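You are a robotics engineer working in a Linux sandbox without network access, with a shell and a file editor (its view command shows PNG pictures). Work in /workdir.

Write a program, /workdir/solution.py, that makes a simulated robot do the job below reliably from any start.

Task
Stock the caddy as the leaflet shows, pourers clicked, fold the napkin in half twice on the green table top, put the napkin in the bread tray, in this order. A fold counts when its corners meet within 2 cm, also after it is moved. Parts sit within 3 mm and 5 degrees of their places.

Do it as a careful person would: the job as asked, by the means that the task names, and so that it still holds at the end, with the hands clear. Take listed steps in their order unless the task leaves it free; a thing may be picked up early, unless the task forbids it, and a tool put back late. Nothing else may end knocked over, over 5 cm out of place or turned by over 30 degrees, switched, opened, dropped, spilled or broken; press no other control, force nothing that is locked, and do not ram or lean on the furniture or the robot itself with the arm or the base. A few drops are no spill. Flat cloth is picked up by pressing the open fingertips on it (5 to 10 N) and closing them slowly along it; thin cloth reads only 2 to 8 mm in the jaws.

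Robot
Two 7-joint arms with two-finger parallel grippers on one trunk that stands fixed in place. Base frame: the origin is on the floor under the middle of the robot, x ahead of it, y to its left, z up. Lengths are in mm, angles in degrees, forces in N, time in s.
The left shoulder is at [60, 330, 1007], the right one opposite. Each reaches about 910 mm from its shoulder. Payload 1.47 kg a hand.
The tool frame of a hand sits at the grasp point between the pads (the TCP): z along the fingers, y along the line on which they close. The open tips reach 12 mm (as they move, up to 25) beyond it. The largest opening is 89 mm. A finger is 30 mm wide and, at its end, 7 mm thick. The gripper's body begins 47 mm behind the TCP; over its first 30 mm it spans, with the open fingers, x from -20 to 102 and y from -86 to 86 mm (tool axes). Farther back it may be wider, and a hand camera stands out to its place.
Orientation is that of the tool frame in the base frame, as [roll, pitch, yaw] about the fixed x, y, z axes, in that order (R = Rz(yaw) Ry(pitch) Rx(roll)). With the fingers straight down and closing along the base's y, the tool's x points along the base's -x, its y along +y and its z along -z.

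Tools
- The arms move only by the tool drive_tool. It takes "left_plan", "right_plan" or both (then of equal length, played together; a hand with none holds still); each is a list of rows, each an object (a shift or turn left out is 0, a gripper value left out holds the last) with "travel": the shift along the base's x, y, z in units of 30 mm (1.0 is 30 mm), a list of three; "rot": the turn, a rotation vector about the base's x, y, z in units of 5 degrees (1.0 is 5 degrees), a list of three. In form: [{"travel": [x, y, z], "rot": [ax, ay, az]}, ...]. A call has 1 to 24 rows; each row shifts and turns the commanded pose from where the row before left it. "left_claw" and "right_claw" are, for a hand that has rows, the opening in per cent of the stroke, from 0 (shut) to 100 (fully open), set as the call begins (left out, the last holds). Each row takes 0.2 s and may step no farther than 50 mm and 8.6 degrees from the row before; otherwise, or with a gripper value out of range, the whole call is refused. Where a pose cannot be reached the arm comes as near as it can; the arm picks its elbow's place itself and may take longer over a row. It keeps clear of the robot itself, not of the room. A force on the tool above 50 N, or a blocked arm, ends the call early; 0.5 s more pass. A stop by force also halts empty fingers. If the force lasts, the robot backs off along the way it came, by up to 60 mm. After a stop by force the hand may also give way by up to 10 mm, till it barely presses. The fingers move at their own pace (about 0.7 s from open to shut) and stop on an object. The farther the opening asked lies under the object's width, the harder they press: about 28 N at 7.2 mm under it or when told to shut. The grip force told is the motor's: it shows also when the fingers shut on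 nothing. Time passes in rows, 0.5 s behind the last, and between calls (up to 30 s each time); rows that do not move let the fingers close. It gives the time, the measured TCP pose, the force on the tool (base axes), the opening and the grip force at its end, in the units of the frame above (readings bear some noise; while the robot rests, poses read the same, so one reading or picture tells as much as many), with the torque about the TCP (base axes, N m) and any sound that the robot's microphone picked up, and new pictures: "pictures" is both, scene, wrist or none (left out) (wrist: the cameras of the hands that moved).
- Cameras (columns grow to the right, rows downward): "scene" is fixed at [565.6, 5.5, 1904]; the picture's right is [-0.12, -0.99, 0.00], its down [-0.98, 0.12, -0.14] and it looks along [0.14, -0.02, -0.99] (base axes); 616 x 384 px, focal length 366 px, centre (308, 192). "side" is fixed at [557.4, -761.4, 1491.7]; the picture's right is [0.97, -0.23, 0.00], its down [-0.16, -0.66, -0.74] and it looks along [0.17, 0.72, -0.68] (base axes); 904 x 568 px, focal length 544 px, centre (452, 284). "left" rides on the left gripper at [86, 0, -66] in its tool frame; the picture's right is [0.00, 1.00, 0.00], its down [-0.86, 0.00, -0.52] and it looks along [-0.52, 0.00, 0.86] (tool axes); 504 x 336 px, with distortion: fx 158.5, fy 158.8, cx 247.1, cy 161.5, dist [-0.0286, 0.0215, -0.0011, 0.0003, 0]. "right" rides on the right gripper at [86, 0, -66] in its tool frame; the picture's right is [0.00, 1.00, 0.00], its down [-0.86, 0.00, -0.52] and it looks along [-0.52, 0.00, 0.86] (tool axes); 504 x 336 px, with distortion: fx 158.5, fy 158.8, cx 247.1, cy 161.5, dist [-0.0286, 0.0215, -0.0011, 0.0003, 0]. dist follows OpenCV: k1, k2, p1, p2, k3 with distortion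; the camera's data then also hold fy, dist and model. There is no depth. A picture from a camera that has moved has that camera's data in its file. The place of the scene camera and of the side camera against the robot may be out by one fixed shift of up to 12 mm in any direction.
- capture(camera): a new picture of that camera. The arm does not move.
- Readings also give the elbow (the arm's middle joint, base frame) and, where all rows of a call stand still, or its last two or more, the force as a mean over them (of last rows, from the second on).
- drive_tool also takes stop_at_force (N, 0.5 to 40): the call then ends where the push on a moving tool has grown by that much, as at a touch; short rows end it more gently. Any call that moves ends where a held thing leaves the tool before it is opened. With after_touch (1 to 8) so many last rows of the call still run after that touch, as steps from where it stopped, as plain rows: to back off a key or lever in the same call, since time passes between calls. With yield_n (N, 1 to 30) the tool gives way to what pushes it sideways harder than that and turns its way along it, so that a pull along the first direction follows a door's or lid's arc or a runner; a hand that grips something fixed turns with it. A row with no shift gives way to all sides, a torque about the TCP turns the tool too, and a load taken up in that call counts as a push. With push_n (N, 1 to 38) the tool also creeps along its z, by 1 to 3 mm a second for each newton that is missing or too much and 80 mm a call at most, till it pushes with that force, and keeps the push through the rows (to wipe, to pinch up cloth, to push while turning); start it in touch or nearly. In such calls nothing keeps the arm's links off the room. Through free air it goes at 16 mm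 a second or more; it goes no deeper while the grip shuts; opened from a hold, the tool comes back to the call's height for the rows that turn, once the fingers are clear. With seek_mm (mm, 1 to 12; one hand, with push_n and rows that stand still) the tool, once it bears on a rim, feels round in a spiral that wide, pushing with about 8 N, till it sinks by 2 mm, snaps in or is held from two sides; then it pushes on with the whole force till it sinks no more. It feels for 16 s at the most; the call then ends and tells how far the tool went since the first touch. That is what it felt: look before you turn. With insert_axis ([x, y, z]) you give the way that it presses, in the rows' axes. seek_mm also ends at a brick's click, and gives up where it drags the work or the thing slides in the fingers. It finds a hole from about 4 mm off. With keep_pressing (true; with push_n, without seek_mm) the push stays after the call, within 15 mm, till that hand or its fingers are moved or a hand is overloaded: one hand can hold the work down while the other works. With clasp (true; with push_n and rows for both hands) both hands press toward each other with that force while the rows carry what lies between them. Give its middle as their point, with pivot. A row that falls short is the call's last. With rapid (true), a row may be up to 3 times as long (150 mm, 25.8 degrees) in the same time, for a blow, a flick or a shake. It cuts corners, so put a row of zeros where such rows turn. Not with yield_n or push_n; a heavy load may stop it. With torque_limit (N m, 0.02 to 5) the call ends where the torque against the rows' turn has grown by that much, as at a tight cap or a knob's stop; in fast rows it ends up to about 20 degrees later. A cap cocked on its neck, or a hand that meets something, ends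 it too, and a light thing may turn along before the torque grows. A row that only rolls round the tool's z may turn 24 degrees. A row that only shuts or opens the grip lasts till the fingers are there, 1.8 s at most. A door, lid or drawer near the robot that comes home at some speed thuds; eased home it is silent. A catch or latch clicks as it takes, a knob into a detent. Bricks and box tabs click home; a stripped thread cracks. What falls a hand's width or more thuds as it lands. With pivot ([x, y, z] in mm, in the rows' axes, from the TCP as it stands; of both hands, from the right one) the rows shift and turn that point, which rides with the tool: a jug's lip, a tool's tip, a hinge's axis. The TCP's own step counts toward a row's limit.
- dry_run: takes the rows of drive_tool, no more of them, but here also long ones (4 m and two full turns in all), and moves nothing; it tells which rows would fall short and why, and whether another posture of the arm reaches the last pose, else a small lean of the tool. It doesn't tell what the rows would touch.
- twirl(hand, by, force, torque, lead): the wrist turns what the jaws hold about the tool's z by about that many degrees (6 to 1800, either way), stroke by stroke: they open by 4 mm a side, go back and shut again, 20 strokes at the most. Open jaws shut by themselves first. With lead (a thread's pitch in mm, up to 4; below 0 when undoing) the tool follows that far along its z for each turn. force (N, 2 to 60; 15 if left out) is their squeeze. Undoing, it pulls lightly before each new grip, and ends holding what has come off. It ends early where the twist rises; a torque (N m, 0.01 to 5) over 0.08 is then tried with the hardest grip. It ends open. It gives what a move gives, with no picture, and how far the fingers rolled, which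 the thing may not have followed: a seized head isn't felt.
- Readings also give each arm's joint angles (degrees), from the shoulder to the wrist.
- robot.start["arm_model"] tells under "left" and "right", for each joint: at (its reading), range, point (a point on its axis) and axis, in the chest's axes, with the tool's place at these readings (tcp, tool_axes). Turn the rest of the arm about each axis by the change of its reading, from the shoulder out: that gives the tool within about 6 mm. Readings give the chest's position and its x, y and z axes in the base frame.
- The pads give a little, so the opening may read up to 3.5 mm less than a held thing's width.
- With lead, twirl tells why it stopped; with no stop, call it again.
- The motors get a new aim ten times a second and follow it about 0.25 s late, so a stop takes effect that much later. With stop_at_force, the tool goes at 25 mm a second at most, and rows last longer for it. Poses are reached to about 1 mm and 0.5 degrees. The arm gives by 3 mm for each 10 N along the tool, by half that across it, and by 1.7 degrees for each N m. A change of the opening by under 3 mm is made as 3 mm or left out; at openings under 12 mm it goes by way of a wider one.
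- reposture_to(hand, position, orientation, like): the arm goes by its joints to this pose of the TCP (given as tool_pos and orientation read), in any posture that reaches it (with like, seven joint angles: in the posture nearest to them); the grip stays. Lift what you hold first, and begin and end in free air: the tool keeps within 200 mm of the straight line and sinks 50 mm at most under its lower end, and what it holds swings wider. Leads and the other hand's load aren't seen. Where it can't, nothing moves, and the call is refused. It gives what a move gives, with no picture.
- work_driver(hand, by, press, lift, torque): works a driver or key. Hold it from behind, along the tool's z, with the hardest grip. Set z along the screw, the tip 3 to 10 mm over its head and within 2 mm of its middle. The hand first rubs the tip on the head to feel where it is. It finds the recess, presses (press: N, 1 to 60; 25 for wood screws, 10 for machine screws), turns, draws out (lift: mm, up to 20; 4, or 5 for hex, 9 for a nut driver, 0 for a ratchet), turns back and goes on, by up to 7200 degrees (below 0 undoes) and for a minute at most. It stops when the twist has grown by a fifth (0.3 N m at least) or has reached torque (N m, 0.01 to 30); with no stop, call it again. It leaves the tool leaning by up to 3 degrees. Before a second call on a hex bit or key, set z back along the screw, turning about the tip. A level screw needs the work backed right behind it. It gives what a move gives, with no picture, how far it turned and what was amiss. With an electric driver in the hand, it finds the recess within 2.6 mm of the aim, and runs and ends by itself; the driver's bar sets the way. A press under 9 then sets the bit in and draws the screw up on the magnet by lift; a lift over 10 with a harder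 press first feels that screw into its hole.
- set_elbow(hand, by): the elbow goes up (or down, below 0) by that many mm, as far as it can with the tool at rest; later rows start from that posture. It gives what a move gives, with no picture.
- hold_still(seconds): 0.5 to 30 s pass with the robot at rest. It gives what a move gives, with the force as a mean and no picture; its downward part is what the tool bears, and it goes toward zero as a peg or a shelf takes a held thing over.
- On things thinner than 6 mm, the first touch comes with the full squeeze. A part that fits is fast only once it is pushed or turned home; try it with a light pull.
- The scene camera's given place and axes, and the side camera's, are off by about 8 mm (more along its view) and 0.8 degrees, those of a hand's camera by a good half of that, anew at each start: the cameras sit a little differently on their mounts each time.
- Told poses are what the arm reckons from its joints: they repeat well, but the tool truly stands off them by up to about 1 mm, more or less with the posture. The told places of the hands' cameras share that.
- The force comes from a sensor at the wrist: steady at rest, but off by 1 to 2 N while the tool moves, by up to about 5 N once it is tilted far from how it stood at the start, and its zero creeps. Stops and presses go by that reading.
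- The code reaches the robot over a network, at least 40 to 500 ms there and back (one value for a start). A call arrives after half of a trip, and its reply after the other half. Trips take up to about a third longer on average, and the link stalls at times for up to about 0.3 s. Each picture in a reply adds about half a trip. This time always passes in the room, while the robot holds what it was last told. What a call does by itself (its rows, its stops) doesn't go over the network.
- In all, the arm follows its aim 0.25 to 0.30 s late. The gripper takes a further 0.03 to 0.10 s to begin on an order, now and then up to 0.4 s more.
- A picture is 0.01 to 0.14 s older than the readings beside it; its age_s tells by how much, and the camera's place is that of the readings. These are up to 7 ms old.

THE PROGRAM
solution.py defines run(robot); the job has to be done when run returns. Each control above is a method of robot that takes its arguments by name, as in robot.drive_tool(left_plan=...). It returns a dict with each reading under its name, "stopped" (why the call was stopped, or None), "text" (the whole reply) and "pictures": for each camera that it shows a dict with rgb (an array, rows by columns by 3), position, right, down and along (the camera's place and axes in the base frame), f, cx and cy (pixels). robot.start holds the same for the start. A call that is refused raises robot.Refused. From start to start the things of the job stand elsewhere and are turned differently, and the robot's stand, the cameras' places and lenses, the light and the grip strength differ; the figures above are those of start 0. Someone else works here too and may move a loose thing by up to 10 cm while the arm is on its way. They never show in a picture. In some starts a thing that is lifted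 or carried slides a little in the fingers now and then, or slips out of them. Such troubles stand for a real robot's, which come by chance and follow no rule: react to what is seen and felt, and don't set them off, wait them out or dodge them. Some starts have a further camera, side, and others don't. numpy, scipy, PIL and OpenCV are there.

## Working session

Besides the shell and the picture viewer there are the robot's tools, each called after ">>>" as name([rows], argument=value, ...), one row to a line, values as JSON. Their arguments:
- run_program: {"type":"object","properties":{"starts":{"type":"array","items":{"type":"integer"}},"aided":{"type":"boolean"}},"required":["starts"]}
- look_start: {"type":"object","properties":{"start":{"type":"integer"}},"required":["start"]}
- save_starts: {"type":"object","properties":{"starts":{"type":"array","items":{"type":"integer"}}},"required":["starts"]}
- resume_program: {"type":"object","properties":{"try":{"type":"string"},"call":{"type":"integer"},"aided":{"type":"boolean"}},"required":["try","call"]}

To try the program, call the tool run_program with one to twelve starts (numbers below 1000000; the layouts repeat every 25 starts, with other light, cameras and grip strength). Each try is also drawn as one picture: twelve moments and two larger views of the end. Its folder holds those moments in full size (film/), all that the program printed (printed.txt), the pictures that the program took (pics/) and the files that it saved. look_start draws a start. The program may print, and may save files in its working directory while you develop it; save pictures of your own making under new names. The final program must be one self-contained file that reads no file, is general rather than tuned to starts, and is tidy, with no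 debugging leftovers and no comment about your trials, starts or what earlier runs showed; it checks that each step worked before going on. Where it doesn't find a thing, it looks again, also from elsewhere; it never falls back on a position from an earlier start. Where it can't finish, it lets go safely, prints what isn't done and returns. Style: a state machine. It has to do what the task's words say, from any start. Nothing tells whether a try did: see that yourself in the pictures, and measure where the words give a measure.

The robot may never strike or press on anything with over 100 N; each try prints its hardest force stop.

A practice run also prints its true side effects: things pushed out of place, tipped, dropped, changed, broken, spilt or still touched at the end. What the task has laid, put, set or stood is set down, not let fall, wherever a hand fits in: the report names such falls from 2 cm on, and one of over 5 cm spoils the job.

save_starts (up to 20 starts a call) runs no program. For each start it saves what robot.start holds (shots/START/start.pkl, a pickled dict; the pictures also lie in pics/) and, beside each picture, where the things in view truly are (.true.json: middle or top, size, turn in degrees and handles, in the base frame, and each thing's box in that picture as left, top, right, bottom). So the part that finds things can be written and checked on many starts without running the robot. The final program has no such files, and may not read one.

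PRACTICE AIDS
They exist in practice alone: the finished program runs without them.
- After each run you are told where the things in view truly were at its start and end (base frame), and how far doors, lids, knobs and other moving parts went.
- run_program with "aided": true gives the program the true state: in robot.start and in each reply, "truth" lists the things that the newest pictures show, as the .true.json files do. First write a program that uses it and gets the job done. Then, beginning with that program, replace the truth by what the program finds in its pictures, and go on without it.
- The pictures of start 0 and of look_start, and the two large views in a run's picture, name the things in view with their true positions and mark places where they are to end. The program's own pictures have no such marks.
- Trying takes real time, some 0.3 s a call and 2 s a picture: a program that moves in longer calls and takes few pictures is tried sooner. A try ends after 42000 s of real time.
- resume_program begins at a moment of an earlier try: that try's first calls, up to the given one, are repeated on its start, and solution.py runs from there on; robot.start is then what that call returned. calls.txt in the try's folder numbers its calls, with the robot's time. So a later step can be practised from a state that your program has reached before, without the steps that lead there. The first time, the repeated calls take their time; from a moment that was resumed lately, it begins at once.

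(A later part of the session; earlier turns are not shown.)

```bash
cd /workdir; ls; wc -l src/*.py dev/*.py; cat src/a_geometry.py src/b_things.py
```

```text
dev
pics
runs
shots
solution.py
src
start0
view
  100 src/a_geometry.py
  113 src/b_things.py
  350 src/c_vision.py
  124 src/d_arms.py
  111 src/e_plan.py
  269 src/f_caddy.py
   13 src/h_run.py
   65 dev/base.py
   22 dev/e1.py
   47 dev/e2.py
   77 dev/e3.py
   24 dev/e4.py
   72 dev/e5.py
   67 dev/hook.py
   24 dev/kin.py
   12 dev/leaf.py
   25 dev/lib.py
   13 dev/mont.py
   17 dev/ov.py
   15 dev/show.py
   12 dev/t.py
   26 dev/v0.py
 1598 total
"""Stocks the cruet caddy, folds the napkin twice and lays it in the bread tray.

Lengths are in mm, angles in degrees, forces in N, all in the robot's base frame.
Everything is found with the two hand cameras, which are first calibrated on the caddy.
"""
import itertools
import math
from collections import Counter
from dataclasses import dataclass
from functools import cached_property

import cv2
import numpy as np
from scipy.optimize import least_squares
from scipy.spatial.transform import Rotation


class Trouble(Exception):
    """A step that could not be done."""


# ---------------------------------------------------------------- geometry

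UP = np.array([0.0, 0.0, 1.0])


def vec(*values):
    return np.hstack(values).astype(float)


def unit(v):
    return v / np.maximum(np.linalg.norm(v, axis=-1, keepdims=True), 1e-12)


def spin(axis, degrees):
    return Rotation.from_euler(axis, degrees, degrees=True).as_matrix()


def towards(heading):
    return spin("z", heading)[:, 0]


def bearing(v):
    return math.degrees(math.atan2(v[1], v[0]))


def wrap(angle, period=360.0):
    return (angle + period / 2) % period - period / 2


def turn_between(a, b):
    """The rotation vector that takes the orientation a to b."""
    return Rotation.from_matrix(b @ a.T).as_rotvec(degrees=True)


def circle(count):
    angles = np.linspace(0, 2 * np.pi, count, endpoint=False)
    return np.column_stack([np.cos(angles), np.sin(angles), np.zeros(count)])


class Pose:
    def __init__(self, p, R=None):
        self.p = np.array(p, float)
        self.R = np.eye(3) if R is None else R

    def __matmul__(self, other):
        return Pose(self.apply(other.p), self.R @ other.R)

    def inverse(self):
        return Pose(-self.p @ self.R, self.R.T)

    def apply(self, points):
        return np.asarray(points, float) @ self.R.T + self.p

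    def local(self, points):
        return (np.asarray(points, float) - self.p) @ self.R

    def shifted(self, by):
        return Pose(self.p + by, self.R)

    def at_height(self, z):
        return Pose(vec(self.p[:2], z), self.R)

    def blend(self, other, share):
        part = Rotation.from_rotvec(share * turn_between(self.R, other.R), degrees=True)
        return Pose(self.p + share * (other.p - self.p), part.as_matrix() @ self.R)

    @property
    def yaw(self):
        return bearing(self.R[:, 0])

    @property
    def lean(self):
        return math.degrees(math.acos(np.clip(self.R[2, 2], -1, 1)))


def standing(p, yaw=0.0):
    return Pose(p, spin("z", yaw))


# ---------------------------------------------------------------- the things

@dataclass(frozen=True)
class Shape:
    """A part with its foot at the origin and its axis along z."""
    pieces: tuple          # convex turned pieces, each a run of (radius, z)
    width: float = 0.0     # across the jaws
    grip_low: float = 0.0  # the lowest point of the pads, above the foot
    plate: tuple = ()      # half thickness, half width, lower z, upper z

    @property
    def height(self):
        return self.plate[3] if self.plate else self.pieces[-1][-1][1]

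    @property
    def radius(self):
        return self.width / 2 if self.plate else max(r for piece in self.pieces for r, _ in piece)

    def hulls(self):
        """The corners of each convex piece."""
        hulls = [np.vstack([r * circle(40) + z * UP for r, z in piece]) for piece in self.pieces]
        if self.plate:
            x, y, low, high = self.plate
            hulls.append(np.array(list(itertools.product((-x, x), (-y, y), (low, high))), float))
        return hulls

    def skin(self):
        """Points spread over the surface."""
        points = []
        for piece in self.pieces:
            radii, heights = zip(*piece)
            for z in np.linspace(heights[0], heights[-1], 2 + int((heights[-1] - heights[0]) / 8)):
                r = np.interp(z, heights, radii)
                points.append(r * circle(max(6, int(r * 0.9))) + z * UP)
        if self.plate:
            x, y, low, high = self.plate
            points.append(list(itertools.product((-x, x), np.linspace(-y, y, 7), np.linspace(low, high, 6))))
        return np.vstack(points)


BOTTLE = Shape((((22.5, 0), (22.5, 62), (21, 68), (17.5, 75), (12, 81), (7.5, 84)),
                ((7.5, 84), (7.5, 100))), 45, 22)
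SHAKER = Shape((((17, 0), (18, 2), (18, 44), (15, 54), (15, 62), (11, 65)),), 36, 18.5)
SHAPES = {
    "number stand": Shape((((17, 0), (17, 14), (9, 20)), ((6, 20), (6, 120))), 12, 58),
    "table number": Shape((((10.5, 0), (10.5, 18)),), 44, 20, plate=(6.9, 21.8, 18, 58)),
    "oil bottle": BOTTLE,
    "vinegar bottle": BOTTLE,
    "pourer": Shape((((12, 0), (12, 15)), ((4.5, 15), (2.8, 40))), 24, 2),
    "toothpick pot": Shape((((15, 0), (15, 36)), ((8, 36), (8, 55))), 30, 18),
    "toothpick cover": Shape((((18, 0), (18, 33)),), 36, 6),
    "salt shaker": SHAKER,
    "pepper shaker": SHAKER,
}

CADDY_SIZE = vec(124, 190, 22)
WELL_DEPTH = 14.0
WELLS = {                  # x away from the lettered side, y, radius
    "back left": (28, 60, 23.3), "back middle": (28, 0, 17.8), "back right": (28, -60, 23.3),
    "front left": (-33, 60, 18.8), "front middle": (-33, 0, 15.8), "front right": (-33, -60, 18.8),
}


@dataclass(frozen=True)
class Step:
    kind: str
    well: str
    onto: str = ""         # the part in that well that takes this one
    depth: float = WELL_DEPTH
    clicks: bool = False


LEAFLET = (
    Step("number stand", "back middle"),
    Step("table number", "back middle", "number stand", 18),
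    Step("oil bottle", "back left"),
    Step("vinegar bottle", "back right"),
    Step("pourer", "back left", "oil bottle", 10, clicks=True),
    Step("pourer", "back right", "vinegar bottle", 10, clicks=True),
    Step("toothpick pot", "front middle"),
    Step("toothpick cover", "front middle", "toothpick pot", 27),
    Step("salt shaker", "front left"),
    Step("pepper shaker", "front right"),
)


@dataclass(eq=False)
class Part:
    kind: str
    pose: Pose
    seated: bool = False

    @property
    def shape(self):
        return SHAPES[self.kind]

    @property
    def top(self):
        return self.pose.apply(self.shape.height * UP)

    def hulls(self):
        return [self.pose.apply(hull) for hull in self.shape.hulls()]

    def skin(self):
        return self.pose.apply(self.shape.skin())


def caddy_skin(caddy):
    """Points on the top of the caddy, whose pose is the middle of that top."""
    x, y = CADDY_SIZE[:2] / 2
    return caddy.apply(list(itertools.product(np.linspace(-x, x, 14), np.linspace(-y, y, 20), (0,))))
```

```bash
cd /workdir; cat src/c_vision.py
```

```text
# ---------------------------------------------------------------- pictures

# log(R/G), log(B/G) and log(G) against the table's green, and the spread of each
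COLOURS = {
    "green": ((0.0, 0.0, -0.1), (0.07, 0.07, 0.30)),
    "yellow": ((0.37, -1.0, 0.15), (0.10, 0.30, 0.35)),
    "red": ((0.72, 0.17, -1.0), (0.20, 0.10, 0.40)),
    "blue": ((-0.25, 0.62, -0.6), (0.20, 0.17, 0.35)),
    "wood": ((0.54, -0.25, -0.3), (0.11, 0.11, 0.40)),
    "white": ((0.22, 0.13, 0.30), (0.07, 0.07, 0.35)),
    "black": ((0.17, 0.12, -1.1), (0.10, 0.10, 0.35)),
}


def sample(image, pixels):
    pixels = np.asarray(pixels, np.float32)
    return cv2.remap(image, pixels[..., 0], pixels[..., 1], cv2.INTER_LINEAR, borderMode=cv2.BORDER_REPLICATE)


def disc(radius):
    size = 2 * int(round(radius)) + 1
    return cv2.getStructuringElement(cv2.MORPH_ELLIPSE, (size, size))


def box_corners(middle, half):
    return middle + half * np.array(list(itertools.product((-1, 1), repeat=3)))


class View:
    """A hand camera's picture. The mount is that camera's shift and turn against its told pose."""

    def __init__(self, picture, mount, tool, gap):
        u, _, vt = np.linalg.svd(np.column_stack([picture["right"], picture["down"], picture["along"]]))
        self.told = Pose(picture["position"], u @ vt)
        self.focal = vec(picture["f"], picture.get("fy", picture["f"]))
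        self.centre = vec(picture["cx"], picture["cy"]) - 0.5
        self.dist = np.array(picture.get("dist", np.zeros(5)), float)
        self.tool, self.gap = tool, gap
        self.set_mount(mount)
        rgb = np.asarray(picture["rgb"], np.float32) + 4
        self.size = vec(rgb.shape[1], rgb.shape[0])
        red, green, blue = cv2.split(rgb)
        table = (green > 1.05 * red) & (green > 1.03 * blue) & (green > 50)
        self.tone = rgb / np.median(rgb[table] if table.any() else rgb.reshape(-1, 3), axis=0)

    def set_mount(self, mount):
        self.pose = self.told @ Pose(mount[:3], Rotation.from_rotvec(mount[3:], degrees=True).as_matrix())

    @cached_property
    def colours(self):
        """For each colour, how surely each pixel has it."""
        red, green, blue = cv2.split(np.log(cv2.GaussianBlur(self.tone, (0, 0), 0.6)))
        shade = np.dstack([red - green, blue - green, green])
        odds = [(1 + (((shade - np.float32(mean)) / np.float32(spread)) ** 2).sum(2) / 4) ** -4
                for mean, spread in COLOURS.values()]
        return dict(zip(COLOURS, odds / sum(odds)))

    def colour(self, names):
        return sum(self.colours[name] for name in names.split())

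    @cached_property
    def contrast(self):
        """Brightness and two colour differences, in which edges are sought."""
        red, green, blue = cv2.split(self.tone)
        return np.dstack([green, 2 * (red - green), 2 * (blue - green)])

    def project(self, points):
        local = self.pose.local(points)
        depth = np.maximum(local[..., 2], 0.3 * np.linalg.norm(local, axis=-1))
        x, y = local[..., 0] / depth, local[..., 1] / depth
        k1, k2, p1, p2, k3 = self.dist
        rr = x * x + y * y
        gain = 1 + rr * (k1 + rr * (k2 + rr * k3))
        return self.centre + self.focal * np.stack([x * gain + 2 * p1 * x * y + p2 * (rr + 2 * x * x),
                                                    y * gain + p1 * (rr + 2 * y * y) + 2 * p2 * x * y], -1)

    def inside(self, pixels, margin=3):
        return ((pixels > margin) & (pixels < self.size - 1 - margin)).all(-1)

    def cover(self, hulls, grow=0):
        """The pixels that those convex bodies take up."""
        mask = np.zeros(self.tone.shape[:2], np.uint8)
        for hull in hulls:
            cv2.fillConvexPoly(mask, cv2.convexHull(np.round(self.project(hull) * 8).astype(np.int32)), 1, shift=3)
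        return cv2.dilate(mask, disc(grow)) > 0

    def hand(self):
        """The pixels that the camera's own hand takes up."""
        return self.cover([self.tool.apply(box_corners(middle, half))
                           for middle, half in zip(*hand_boxes(self.gap)) if abs(middle[0]) < 1 and middle[2] > -100], 3)

    def hidden(self, parts):
        return self.hand() | self.cover([hull for part in parts for hull in part.hulls()], 2)

    def rim(self, hulls):
        """Points on the outline of a group of convex bodies, and the outward direction in the picture at each."""
        rings = []
        for hull in hulls:
            pixels = self.project(hull).astype(np.float32)
            order = cv2.convexHull(pixels, returnPoints=False).ravel()
            rings.append((hull[np.r_[order, order[0]]], pixels[np.r_[order, order[0]]]))
        points, normals = [], []
        for ring, pixels in rings:
            length = np.r_[0, np.cumsum(np.linalg.norm(np.diff(pixels, axis=0), axis=1))]
            stops = np.linspace(0, length[-1], int(np.clip(length[-1] / 1.5, 16, 120)), endpoint=False)
            spots = np.column_stack([np.interp(stops, length, column) for column in ring.T])
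            here = self.project(spots)
            outward = unit(np.roll(here, -1, 0) - np.roll(here, 1, 0))[:, ::-1] * (1, -1)
            free = [all(cv2.pointPolygonTest(other, tuple(pixel), False) < 0 for _, other in rings if other is not pixels)
                    for pixel in here + 1.5 * outward]
            points.append(spots[free])
            normals.append(outward[free])
        return np.vstack(points), np.vstack(normals)

    def edges(self, pixels, normals, reach):
        """The clearest edge across each pixel, within reach: where it lies and how strong it is."""
        steps = np.arange(-reach - 1, reach + 1.01, 0.25)
        lines = pixels[:, None] + steps[:, None] * normals[:, None]
        sideways = (normals[:, ::-1] * (1, -1))[:, None]
        profile = sum(sample(self.contrast, lines + k * sideways) for k in (-0.8, 0, 0.8)) / 3
        slope = np.linalg.norm(profile[:, 6:] - profile[:, :-6], axis=2)
        steps = steps[3:-3]
        peaks = (slope[:, 1:-1] >= slope[:, :-2]) & (slope[:, 1:-1] > slope[:, 2:])
        merit = peaks * np.sqrt(slope[:, 1:-1]) * np.exp(-0.5 * (steps[1:-1] / reach) ** 2)
        best, rows = merit.argmax(1) + 1, np.arange(len(pixels))
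        before, peak, after = (slope[rows, best + k] for k in (-1, 0, 1))
        fine = np.clip((before - after) / np.minimum(before - 2 * peak + after, -1e-9), -1, 1) / 8
        return pixels + (steps[best] + fine)[:, None] * normals, peak * peaks.any(1)


def fit_edges(views, masks, trace, place, start, spread, reaches):
    """Draws a model's edges onto those of the pictures.

    trace(view, pose) gives the edges that a view sees, as points and directions across them; place(x) gives
    the model's pose. The unknowns x keep near their start by their spread. Returns x, the number of edge
    points that agree and the number that could be seen.
    """
    x = np.array(start, float)
    for reach in reaches:
        pose, matches, seen = place(x), [], 0
        for view, mask in zip(views, masks):
            points, normals = trace(view, pose)
            pixels = view.project(points)
            clear = view.inside(pixels) & (sample(mask.view(np.uint8), pixels[None])[0] == 0)
            if clear.any():
                found, strength = view.edges(pixels[clear], normals[clear], reach)
                weight = np.clip(strength / 0.15 - 0.3, 0, 1)
                matches.append((view, pose.local(points[clear]), found, normals[clear] * weight[:, None], weight > 0.2))
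                seen += clear.sum()
        if not matches:
            return x, 0, 0

        def misfit(y):
            moved = place(y)
            return np.concatenate([((view.project(moved.apply(points)) - found) * across).sum(1)
                                   for view, points, found, across, _ in matches] + [0.3 * (y - start) / spread])

        result = least_squares(misfit, x, loss="cauchy", f_scale=max(0.3, reach / 5), max_nfev=12, xtol=1e-5)
        x = result.x
    agree = np.concatenate([match[4] for match in matches]) & (np.abs(result.fun[:-len(x)]) < 0.8)
    return x, int(agree.sum()), int(seen)


class Chart:
    """A grid over a level stretch, onto which pictures are laid."""

    def __init__(self, low, high, cell):
        self.cell = cell
        self.grid = np.stack(np.meshgrid(*(np.arange(a, b, cell) for a, b in zip(low, high))), -1)

    def lay(self, view, image, z):
        pixels = view.project(np.dstack([self.grid, np.full(self.grid.shape[:2], z)]))
        return sample(np.float32(image), pixels) * view.inside(pixels)

    def place(self, cells):
        return self.grid[0, 0] + self.cell * np.asarray(cells, float)


# ---------------------------------------------------------------- finding the caddy

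def caddy_edges(view, caddy):
    """The rims of the wells, and those edges of the top that stand out against the table."""
    ring = circle(36)
    points = [vec(x, y, 0) + r * ring for x, y, r in WELLS.values()]
    outward = [ring] * len(WELLS)
    eye, half = caddy.local(view.pose.p), CADDY_SIZE * (0.5, 0.5, 0)
    for side in (vec(1, 0, 0), vec(-1, 0, 0), vec(0, 1, 0), vec(0, -1, 0)):
        drop = 0 if side @ (eye - side * half) < 0 else CADDY_SIZE[2]
        points.append((side + np.outer(np.linspace(-0.9, 0.9, 24), np.cross(UP, side))) * (half + 0.3) - drop * UP)
        outward.append(np.tile(side, (24, 1)))
    points, outward = caddy.apply(np.vstack(points)), np.vstack(outward) @ caddy.R.T
    tangents = view.project(points + np.cross(UP, outward)) - view.project(points)
    return points, unit(tangents)[:, ::-1] * (1, -1)


def fit_caddy(views, caddy, parts=(), reaches=(4, 2.5, 1.5)):
    """The caddy's pose near the given one, the edge points that agree and those that could be seen."""
    def place(x):
        return standing(caddy.p + vec(x[:2], 0), caddy.yaw + x[2])
    x, agree, seen = fit_edges(views, [view.hidden(parts) for view in views], caddy_edges, place,
                               np.zeros(3), vec(3, 3, 2), reaches)
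    return place(x), agree, seen


def wooden_blocks(view, z, chart):
    """The middle, the short and the long side and the short side's heading of each wide wooden patch."""
    wood = np.uint8(chart.lay(view, view.colour("wood"), z) > 0.5)
    wood = cv2.morphologyEx(cv2.morphologyEx(wood, cv2.MORPH_CLOSE, disc(12 / chart.cell)),
                            cv2.MORPH_OPEN, disc(25 / chart.cell))
    for contour in cv2.findContours(wood, cv2.RETR_EXTERNAL, cv2.CHAIN_APPROX_NONE)[0]:
        middle, (a, b), angle = cv2.minAreaRect(contour)
        yield chart.place(middle), min(a, b) * chart.cell, max(a, b) * chart.cell, angle + 90 * (a > b)


def find_caddy(view, z, parts=(), z_known=True):
    """The caddy's pose from one picture, or None. Where z is only a guess, the caddy's size corrects it."""
    best, most = None, 80
    for middle, short, long, heading in wooden_blocks(view, z, Chart((380, -700), (1100, 500), 2.0)):
        scale = CADDY_SIZE[1] / long
        if abs(math.log(scale)) < 0.3 and 0.55 < short / long < 0.85:
            top = view.pose.p + (1 if z_known else scale) * (vec(middle, z) - view.pose.p)
            for yaw in (heading, heading + 180):
                caddy, agree, _ = fit_caddy([view], standing(top, yaw), parts, (5, 3, 2, 1.5))
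                if agree > most:
                    best, most = caddy, agree
    return best


def calibrate(views, caddy, mount, spread):
    """Fits the camera's mount and the caddy's x, y, z and yaw (free by their spread) to several pictures."""
    def place(x):
        for view in views:
            view.set_mount(x[:6])
        return standing(caddy.p + x[6:9], caddy.yaw + x[9])
    x, agree, seen = fit_edges(views, [view.hand() for view in views], caddy_edges, place, vec(mount, np.zeros(4)),
                               vec(5, 5, 8, 0.6, 0.6, 0.6, spread), (6, 5, 4, 2.5, 1.5, 1.5))
    return x[:6], place(x), agree / max(seen, 1)


# ---------------------------------------------------------------- finding the parts

# In the order in which they are sought: slices of each part as z, radius and the colours that may cover it.
MARKS = {
    "oil bottle": ((6, 21, "yellow"), (55, 21, "yellow"), (95, 7, "yellow")),
    "vinegar bottle": ((6, 21, "red"), (55, 21, "red"), (95, 7, "red")),
    "toothpick pot": ((4, 14, "blue"), (20, 14, "blue"), (33, 14, "blue wood")),
    "table number": ((5, 9, "wood"), (25, 7, "wood"), (54, 7, "wood")),
    "salt shaker": ((5, 17, "white"), (35, 17, "white"), (62, 13, "white")),
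    "pepper shaker": ((5, 17, "black white"), (35, 17, "black white"), (62, 13, "white")),
    "number stand": ((17, 14, "white"), (119, 5, "white")),
    "toothpick cover": ((33, 16, "white"),),
    "pourer": ((3, 11, "black"), (13, 11, "black white")),
}
# Glossy flanks mirror the table and toothpicks are ragged, so only these pieces show a clean outline.
CLEAN_PIECES = {
    "number stand": Shape((((17, 14), (9, 20)), ((5.6, 119), (5.6, 120)))),
    "toothpick cover": Shape((((17.2, 32), (17.2, 33)),)),
    "toothpick pot": Shape((((15, 0), (15, 36)),)),
    "pepper shaker": Shape((((14.6, 61.5), (11, 65)),)),
    "vinegar bottle": Shape((((20.5, 0), (22, 45), (22, 62), (20.5, 68), (17, 75), (7.5, 84)), BOTTLE.pieces[1])),
}


def in_front(view, part, others):
    """Those of the others that may hide the part."""
    def distance(thing):
        return np.linalg.norm((thing.pose.p - view.pose.p)[:2])
    return [other for other in others if other is not part
            and other.top[2] > part.pose.p[2] + 30 and distance(other) < distance(part) + 10]


def fit_part(views, part, others, spread=(3, 3, 0.01), reaches=(4, 2.5, 1.5, 1.5)):
    """The part's pose near its present one, and the share of its outline that the pictures bear out."""
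    hulls = CLEAN_PIECES.get(part.kind, part.shape).hulls()

    def place(x):
        return Pose(part.pose.p + x[:3], spin("z", x[3]) @ part.pose.R)

    def trace(view, pose):
        return view.rim([pose.apply(hull) for hull in hulls])

    x, agree, seen = fit_edges(views, [view.hidden(in_front(view, part, others)) for view in views], trace, place,
                               np.zeros(4), vec(spread, 10 if part.shape.plate else 0.01), reaches)
    return place(x), agree / max(seen, 20)


def likeness(view, part, others):
    """The share of the part's place in the picture that has its colours, and the pixels that count."""
    shown = CLEAN_PIECES.get(part.kind, part.shape).hulls()
    mask = view.cover([part.pose.apply(hull) for hull in shown]) & ~view.hidden(in_front(view, part, others))
    names = " ".join({name for _, _, names in MARKS[part.kind] for name in names.split()})
    return view.colour(names)[mask].sum() / max(mask.sum(), 1), int(mask.sum())


def open_ground(view, table, known):
    """The pixels in which a loose part may be sought: not the hand, not a known part, nothing large."""
    scale = view.focal[0] / (view.pose.p[2] - table)
    large = cv2.morphologyEx(np.uint8(view.colour("green") < 0.5), cv2.MORPH_OPEN, disc(42 * scale))
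    return ~view.hidden(known) & (cv2.dilate(large, disc(2)) == 0)


def darkness(views, part):
    """The share of black among the black and white of a part's lower flank."""
    black = white = 1.0
    for view in views:
        flank = view.cover([part.pose.apply(15 * circle(16) + 4 * UP)]) & ~view.hand()
        black += view.colour("black")[flank].sum()
        white += view.colour("white")[flank].sum() / 2
    return black / (black + white)


def candidates(views, grounds, kind, table, chart):
    """The places at which the pictures agree best on an upright part of that kind, with their scores."""
    score = 0
    for z, radius, names in MARKS[kind]:
        kernel = np.float32(disc(radius / chart.cell))
        votes, voters = (cv2.filter2D(sum(chart.lay(view, vote(view) * ground, table + z)
                                          for view, ground in zip(views, grounds)), -1, kernel / kernel.sum())
                         for vote in (lambda view: 2 * view.colour(names) - 1, lambda view: 1))
        score = score + votes / (voters + 0.7) / len(MARKS[kind])
    for _ in range(3):
        _, best, _, cell = cv2.minMaxLoc(score)
        if best > 0.15:
            yield best, vec(chart.place(cell), table)
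        score = score * (np.linalg.norm(chart.grid - chart.place(cell), axis=2) > 25)


def survey(views, table, wanted, known):
    """Finds upright parts of the wanted kinds on the table. A kind that isn't seen is left out."""
    chart = Chart((440, -660), (1000, 300), 3.0)
    grounds = [open_ground(view, table, known) for view in views]
    found = []
    for kind in sorted(wanted, key=list(MARKS).index):
        best, most, others = None, 1.05, list(known) + found
        for score, place in candidates(views, grounds, kind, table, chart):
            part = Part(kind, standing(place))
            if part.shape.plate:
                part = max((Part(kind, standing(place, yaw)) for yaw in range(-90, 90, 10)),
                           key=lambda turned: sum(likeness(view, turned, others)[0] for view in views))
            part.pose, share = fit_part(views, part, others)
            if part.shape is SHAKER and (darkness(views, part) > 0.25) != (kind == "pepper shaker"):
                continue
            if score + 1.5 * share > most:
                best, most = part, score + 1.5 * share
        if best:
            found.append(best)
            grounds = [ground & ~view.cover(best.hulls(), 2) for view, ground in zip(views, grounds)]
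    return found
```

```bash
cd /workdir; cat src/d_arms.py src/e_plan.py
```

```text
# ---------------------------------------------------------------- the arms

STROKE = 89.0
PAD_WIDTH, PAD_LENGTH = 30.0, 37.0
CAMERA_IN_TOOL = vec(86, 0, -66)
LEVEL_TILT = 31.0          # the tilt at which a hand camera looks straight down
SHOULDERS = {"left": vec(60, 330, 1007), "right": vec(60, -330, 1007)}
WRIST_BACK, WRIST_OFFSET, ARM_LENGTH = 300.0, 76.0, 625.0
EASY_POSTURE = [0, -5, 0, 105, 0, 75, 0]


def facing(heading, tilt):
    """Fingers down, their tips and the camera swung towards the heading."""
    return spin("z", heading) @ spin("y", -tilt) @ np.diag([1.0, -1.0, -1.0])


def tip_reach(gap):
    """How far the fingertips stand beyond the TCP; they swing on 55 mm links."""
    return math.sqrt(55.0 ** 2 - (gap / 2 - 9) ** 2) - 30.3


def camera_at(place, heading=0.0, tilt=LEVEL_TILT):
    R = facing(heading, tilt)
    return Pose(place - R @ CAMERA_IN_TOOL, R)


def rest_pose(hand):
    return Pose(vec(480, SHOULDERS[hand][1], 1080), facing(0, 0))


def hand_boxes(gap):
    """The hand as boxes in the tool frame: their middles and half sizes."""
    tip, face = tip_reach(gap), gap / 2
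    boxes = [(-22, 22, -45, 45, -75, -47), (-38, 38, -52, 52, -210, -75), (-58, -36, -20, 20, -138, -88),
             (70, 108, -15, 15, -98, -58), (35, 85, -8, 8, -140, -80)]
    for inner, outer, back, front in ((face, face + 7, tip - 12, tip), (face, face + 11, tip - 38, tip - 12),
                                      (face, face + 19, tip - 47, tip - 38), (face, face + 33, tip - 61, tip - 47),
                                      (20, max(face + 41, 55), -100, tip - 61)):
        boxes += [(-15, 15, inner, outer, back, front), (-15, 15, -outer, -inner, back, front)]
    boxes = np.array(boxes, float).reshape(-1, 3, 2)
    return boxes.mean(2), np.ptp(boxes, axis=2) / 2


class Arms:
    """Moves the hands along straight legs, always from their measured poses."""

    def __init__(self, robot):
        self.robot = robot
        self.reply = robot.start
        self.mounts = {hand: np.zeros(6) for hand in SHOULDERS}
        self.clicked = False

    def pose(self, hand):
        return Pose(self.reply[hand + "_tool_pos"], spin("xyz", self.reply[hand + "_orientation"]))

    def gap(self, hand):
        return self.reply[hand + "_finger_gap"]

    def force(self, hand):
        return np.array(self.reply[hand + "_ft_force"], float)

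    def rows(self, ways, step, turn):
        rows = {hand: [] for hand in ways}
        here = {hand: self.pose(hand) for hand in ways}
        for poses in zip(*ways.values()):
            legs = {hand: (to.p - here[hand].p, turn_between(here[hand].R, to.R))
                    for hand, to in zip(ways, poses)}
            count = max(1, *(math.ceil(max(np.linalg.norm(shift) / step, np.linalg.norm(rot) / turn))
                             for shift, rot in legs.values()))
            for hand, (shift, rot) in legs.items():
                rows[hand] += [{"travel": (shift / count / 30).tolist(), "rot": (rot / count / 5).tolist()}] * count
            here = dict(zip(ways, poses))
        return rows

    def drive(self, rows, gap=None, **options):
        claws = {} if gap is None else {hand + "_claw": float(np.clip(100 * gap / STROKE, 0, 100)) for hand in rows}
        for first in range(0, len(next(iter(rows.values()))), 24):
            plans = {hand + "_plan": plan[first:first + 24] for hand, plan in rows.items()}
            self.reply = self.robot.drive_tool(**plans, **claws, **options)
            self.clicked |= any(sound in str(self.reply.get("heard")) for sound in ("snap", "click"))
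            if self.reply["stopped"]:
                break
        return self.reply["stopped"]

    def move_both(self, ways, step=45.0, turn=8.0, **options):
        """Gives the reason for which the move was stopped, or None."""
        return self.drive(self.rows(ways, step, turn), **options)

    def move(self, hand, *poses, **options):
        return self.move_both({hand: poses}, **options)

    def shift(self, hand, by, **options):
        return self.move(hand, self.pose(hand).shifted(by), **options)

    def stay(self, *hands, rows=1, **options):
        return self.drive({hand: [{"travel": [0, 0, 0]}] * rows for hand in hands}, **options)

    def settle(self, hand, pose):
        """Takes up what the last move left over."""
        for _ in range(2):
            now = self.pose(hand)
            if np.linalg.norm(pose.p - now.p) < 0.3 and np.linalg.norm(turn_between(now.R, pose.R)) < 0.3:
                break
            self.move(hand, pose)

    def can_reach(self, hand, *poses):
        reply = self.robot.dry_run(**{hand + "_plan": self.rows({hand: poses}, 2000, 360)[hand]})
        return "fall short" not in reply["text"]

    def look(self, hand, *poses, **options):
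        """A picture from the last of the poses, taken at rest."""
        rows = self.rows({hand: poses}, 45.0, 8.0)[hand]
        if self.drive({hand: rows + [{"travel": [0, 0, 0]}]}, **options):
            self.stay(hand)
        picture = self.robot.capture(camera=hand)["pictures"][hand]
        return View(picture, self.mounts[hand], self.pose(hand), self.gap(hand))

    def reposture(self, hand):
        pose = rest_pose(hand)
        angles = Rotation.from_matrix(pose.R).as_euler("xyz", degrees=True)
        self.reply = self.robot.reposture_to(hand=hand, position=pose.p.tolist(),
                                             orientation=angles.tolist(), like=EASY_POSTURE)


# ---------------------------------------------------------------- planning a grasp

AMPLE = 9.0                # more room than this is worth nothing
TILTS = (25, 32, 40, 48)
OPENING = 12.0             # the jaws' opening over a part's width, to take it
RELEASE = 7.0              # and to let it go


def grasp_frame(shape, heading, tilt):
    """The tool's pose against the foot of an upright part whose axis runs through the pads' middle."""
    R = facing(heading, tilt)
    middle = shape.grip_low + PAD_WIDTH / 2 * abs(R[2, 0]) + PAD_LENGTH / 2 * abs(R[2, 2])
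    return Pose(middle * UP - R[:, 2] * (tip_reach(shape.width) - PAD_LENGTH / 2), R)


def hand_room(poses, gap, points):
    """The least distance between the hand at any of the poses and the points."""
    middles, halves = hand_boxes(gap)
    local = np.vstack([pose.local(points) for pose in poses])
    local = local[(np.abs(local - vec(25, 0, -90)) < vec(110, 110, 140)).all(1)].astype(np.float32)
    least = 20.0
    for middle, half in zip(middles, halves):
        if len(local):
            outside = np.abs(local - middle) - half
            distance = np.linalg.norm(np.maximum(outside, 0), axis=1) + np.minimum(outside.max(1), 0)
            least = min(least, distance.min())
    return least


def load_room(feet, shape, points):
    """The least distance between an upright part with its foot at any of those places and the points."""
    offsets = points[None] - np.array(feet)[:, None]
    beside = np.linalg.norm(offsets[..., :2], axis=2) - shape.radius
    return float(np.maximum(beside, -offsets[..., 2]).min(initial=20.0))


def strain(hand, pose):
    """How far the pose stretches the arm; at 1 it is nearly straight."""
    x, y, z = pose.local(SHOULDERS[hand])
    return math.hypot(math.hypot(x, y) - WRIST_OFFSET, z + WRIST_BACK) / ARM_LENGTH


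def along(poses, spacing):
    """Poses at about that spacing along straight legs."""
    dense = [poses[0]]
    for a, b in zip(poses, poses[1:]):
        length = max(np.linalg.norm(b.p - a.p), 2 * np.linalg.norm(turn_between(a.R, b.R)))
        dense += [a.blend(b, s) for s in np.linspace(0, 1, 2 + int(length / spacing))[1:]]
    return dense


@dataclass
class Plan:
    room: float
    worth: float
    tilt: float
    pick_heading: float
    place_heading: float
    way_out: list          # shifts from the seat, along which the hand comes and goes


def pick_options(hand, part, tilt, others):
    """For each heading from which the part can be taken: its worth, the room left and the heading."""
    shape = part.shape
    outward = bearing(part.pose.p - SHOULDERS[hand])
    headings = [part.pose.yaw] if shape.plate else outward + np.arange(-90, 91, 10)
    for heading in headings:
        pose = grasp_frame(shape, heading, tilt).shifted(part.pose.p)
        if strain(hand, pose) < 1:
            room = hand_room([pose.shifted(z * UP) for z in (0, 10, 25, 50, 80)], shape.width + OPENING, others)
            yield min(room, AMPLE) - abs(wrap(heading - outward)) / 45, room, heading


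def place_options(hand, shape, seat, depth, tilt, others):
    """The same for setting a part on its seat, with the way that the hand takes."""
    turns = [0] if shape.plate else np.arange(-45, 46, 9)
    for turn, back in itertools.product(turns, (0, 45)):
        heading = seat.yaw + turn
        pose = grasp_frame(shape, heading, tilt).shifted(seat.p)
        clear = (depth + 10) * UP
        way = [clear, clear + 55 * UP - back * towards(heading), clear + 110 * UP - back * towards(heading)]
        if strain(hand, pose) < 1:
            poses = along([pose] + [pose.shifted(shift) for shift in way], 12)
            room = min(hand_room(poses, shape.width + RELEASE, others),
                       load_room([seat.p + p.p - pose.p for p in poses if p.p[2] >= pose.p[2] + clear[2]],
                                 shape, others))
            yield min(room, AMPLE) - abs(turn) / 45 - back / 90, room, heading, way


def plan_transfer(hand, part, seat, depth, others):
    """The ways to bring the part to its seat, each with its own tilt, the roomiest first."""
    plans = []
    for tilt in TILTS:
        pick = max(pick_options(hand, part, tilt, others), key=lambda o: o[0], default=None)
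        place = max(place_options(hand, part.shape, seat, depth, tilt, others), key=lambda o: o[0], default=None)
        if pick and place:
            worth = min(pick[0], place[0]) + 0.3 * max(pick[0], place[0]) - abs(tilt - 35) / 15
            plans.append(Plan(min(pick[1], place[1]), worth, tilt, pick[2], place[2], place[3]))
    return sorted(plans, key=lambda plan: -plan.worth)


def carry_height(start, end, shape, held, others):
    """The lowest height of the TCP at which hand and part pass safely over everything between two poses."""
    for z in np.arange(max(start.p[2] + 15, end.p[2]), start.p[2] + 300, 12):
        poses = along([start.at_height(z), end.at_height(z)], 15)
        if min(hand_room(poses[1:-1] or poses, shape.width, others),
               load_room([(pose @ held).p for pose in poses], shape, others)) > AMPLE:
            break
    return z
```

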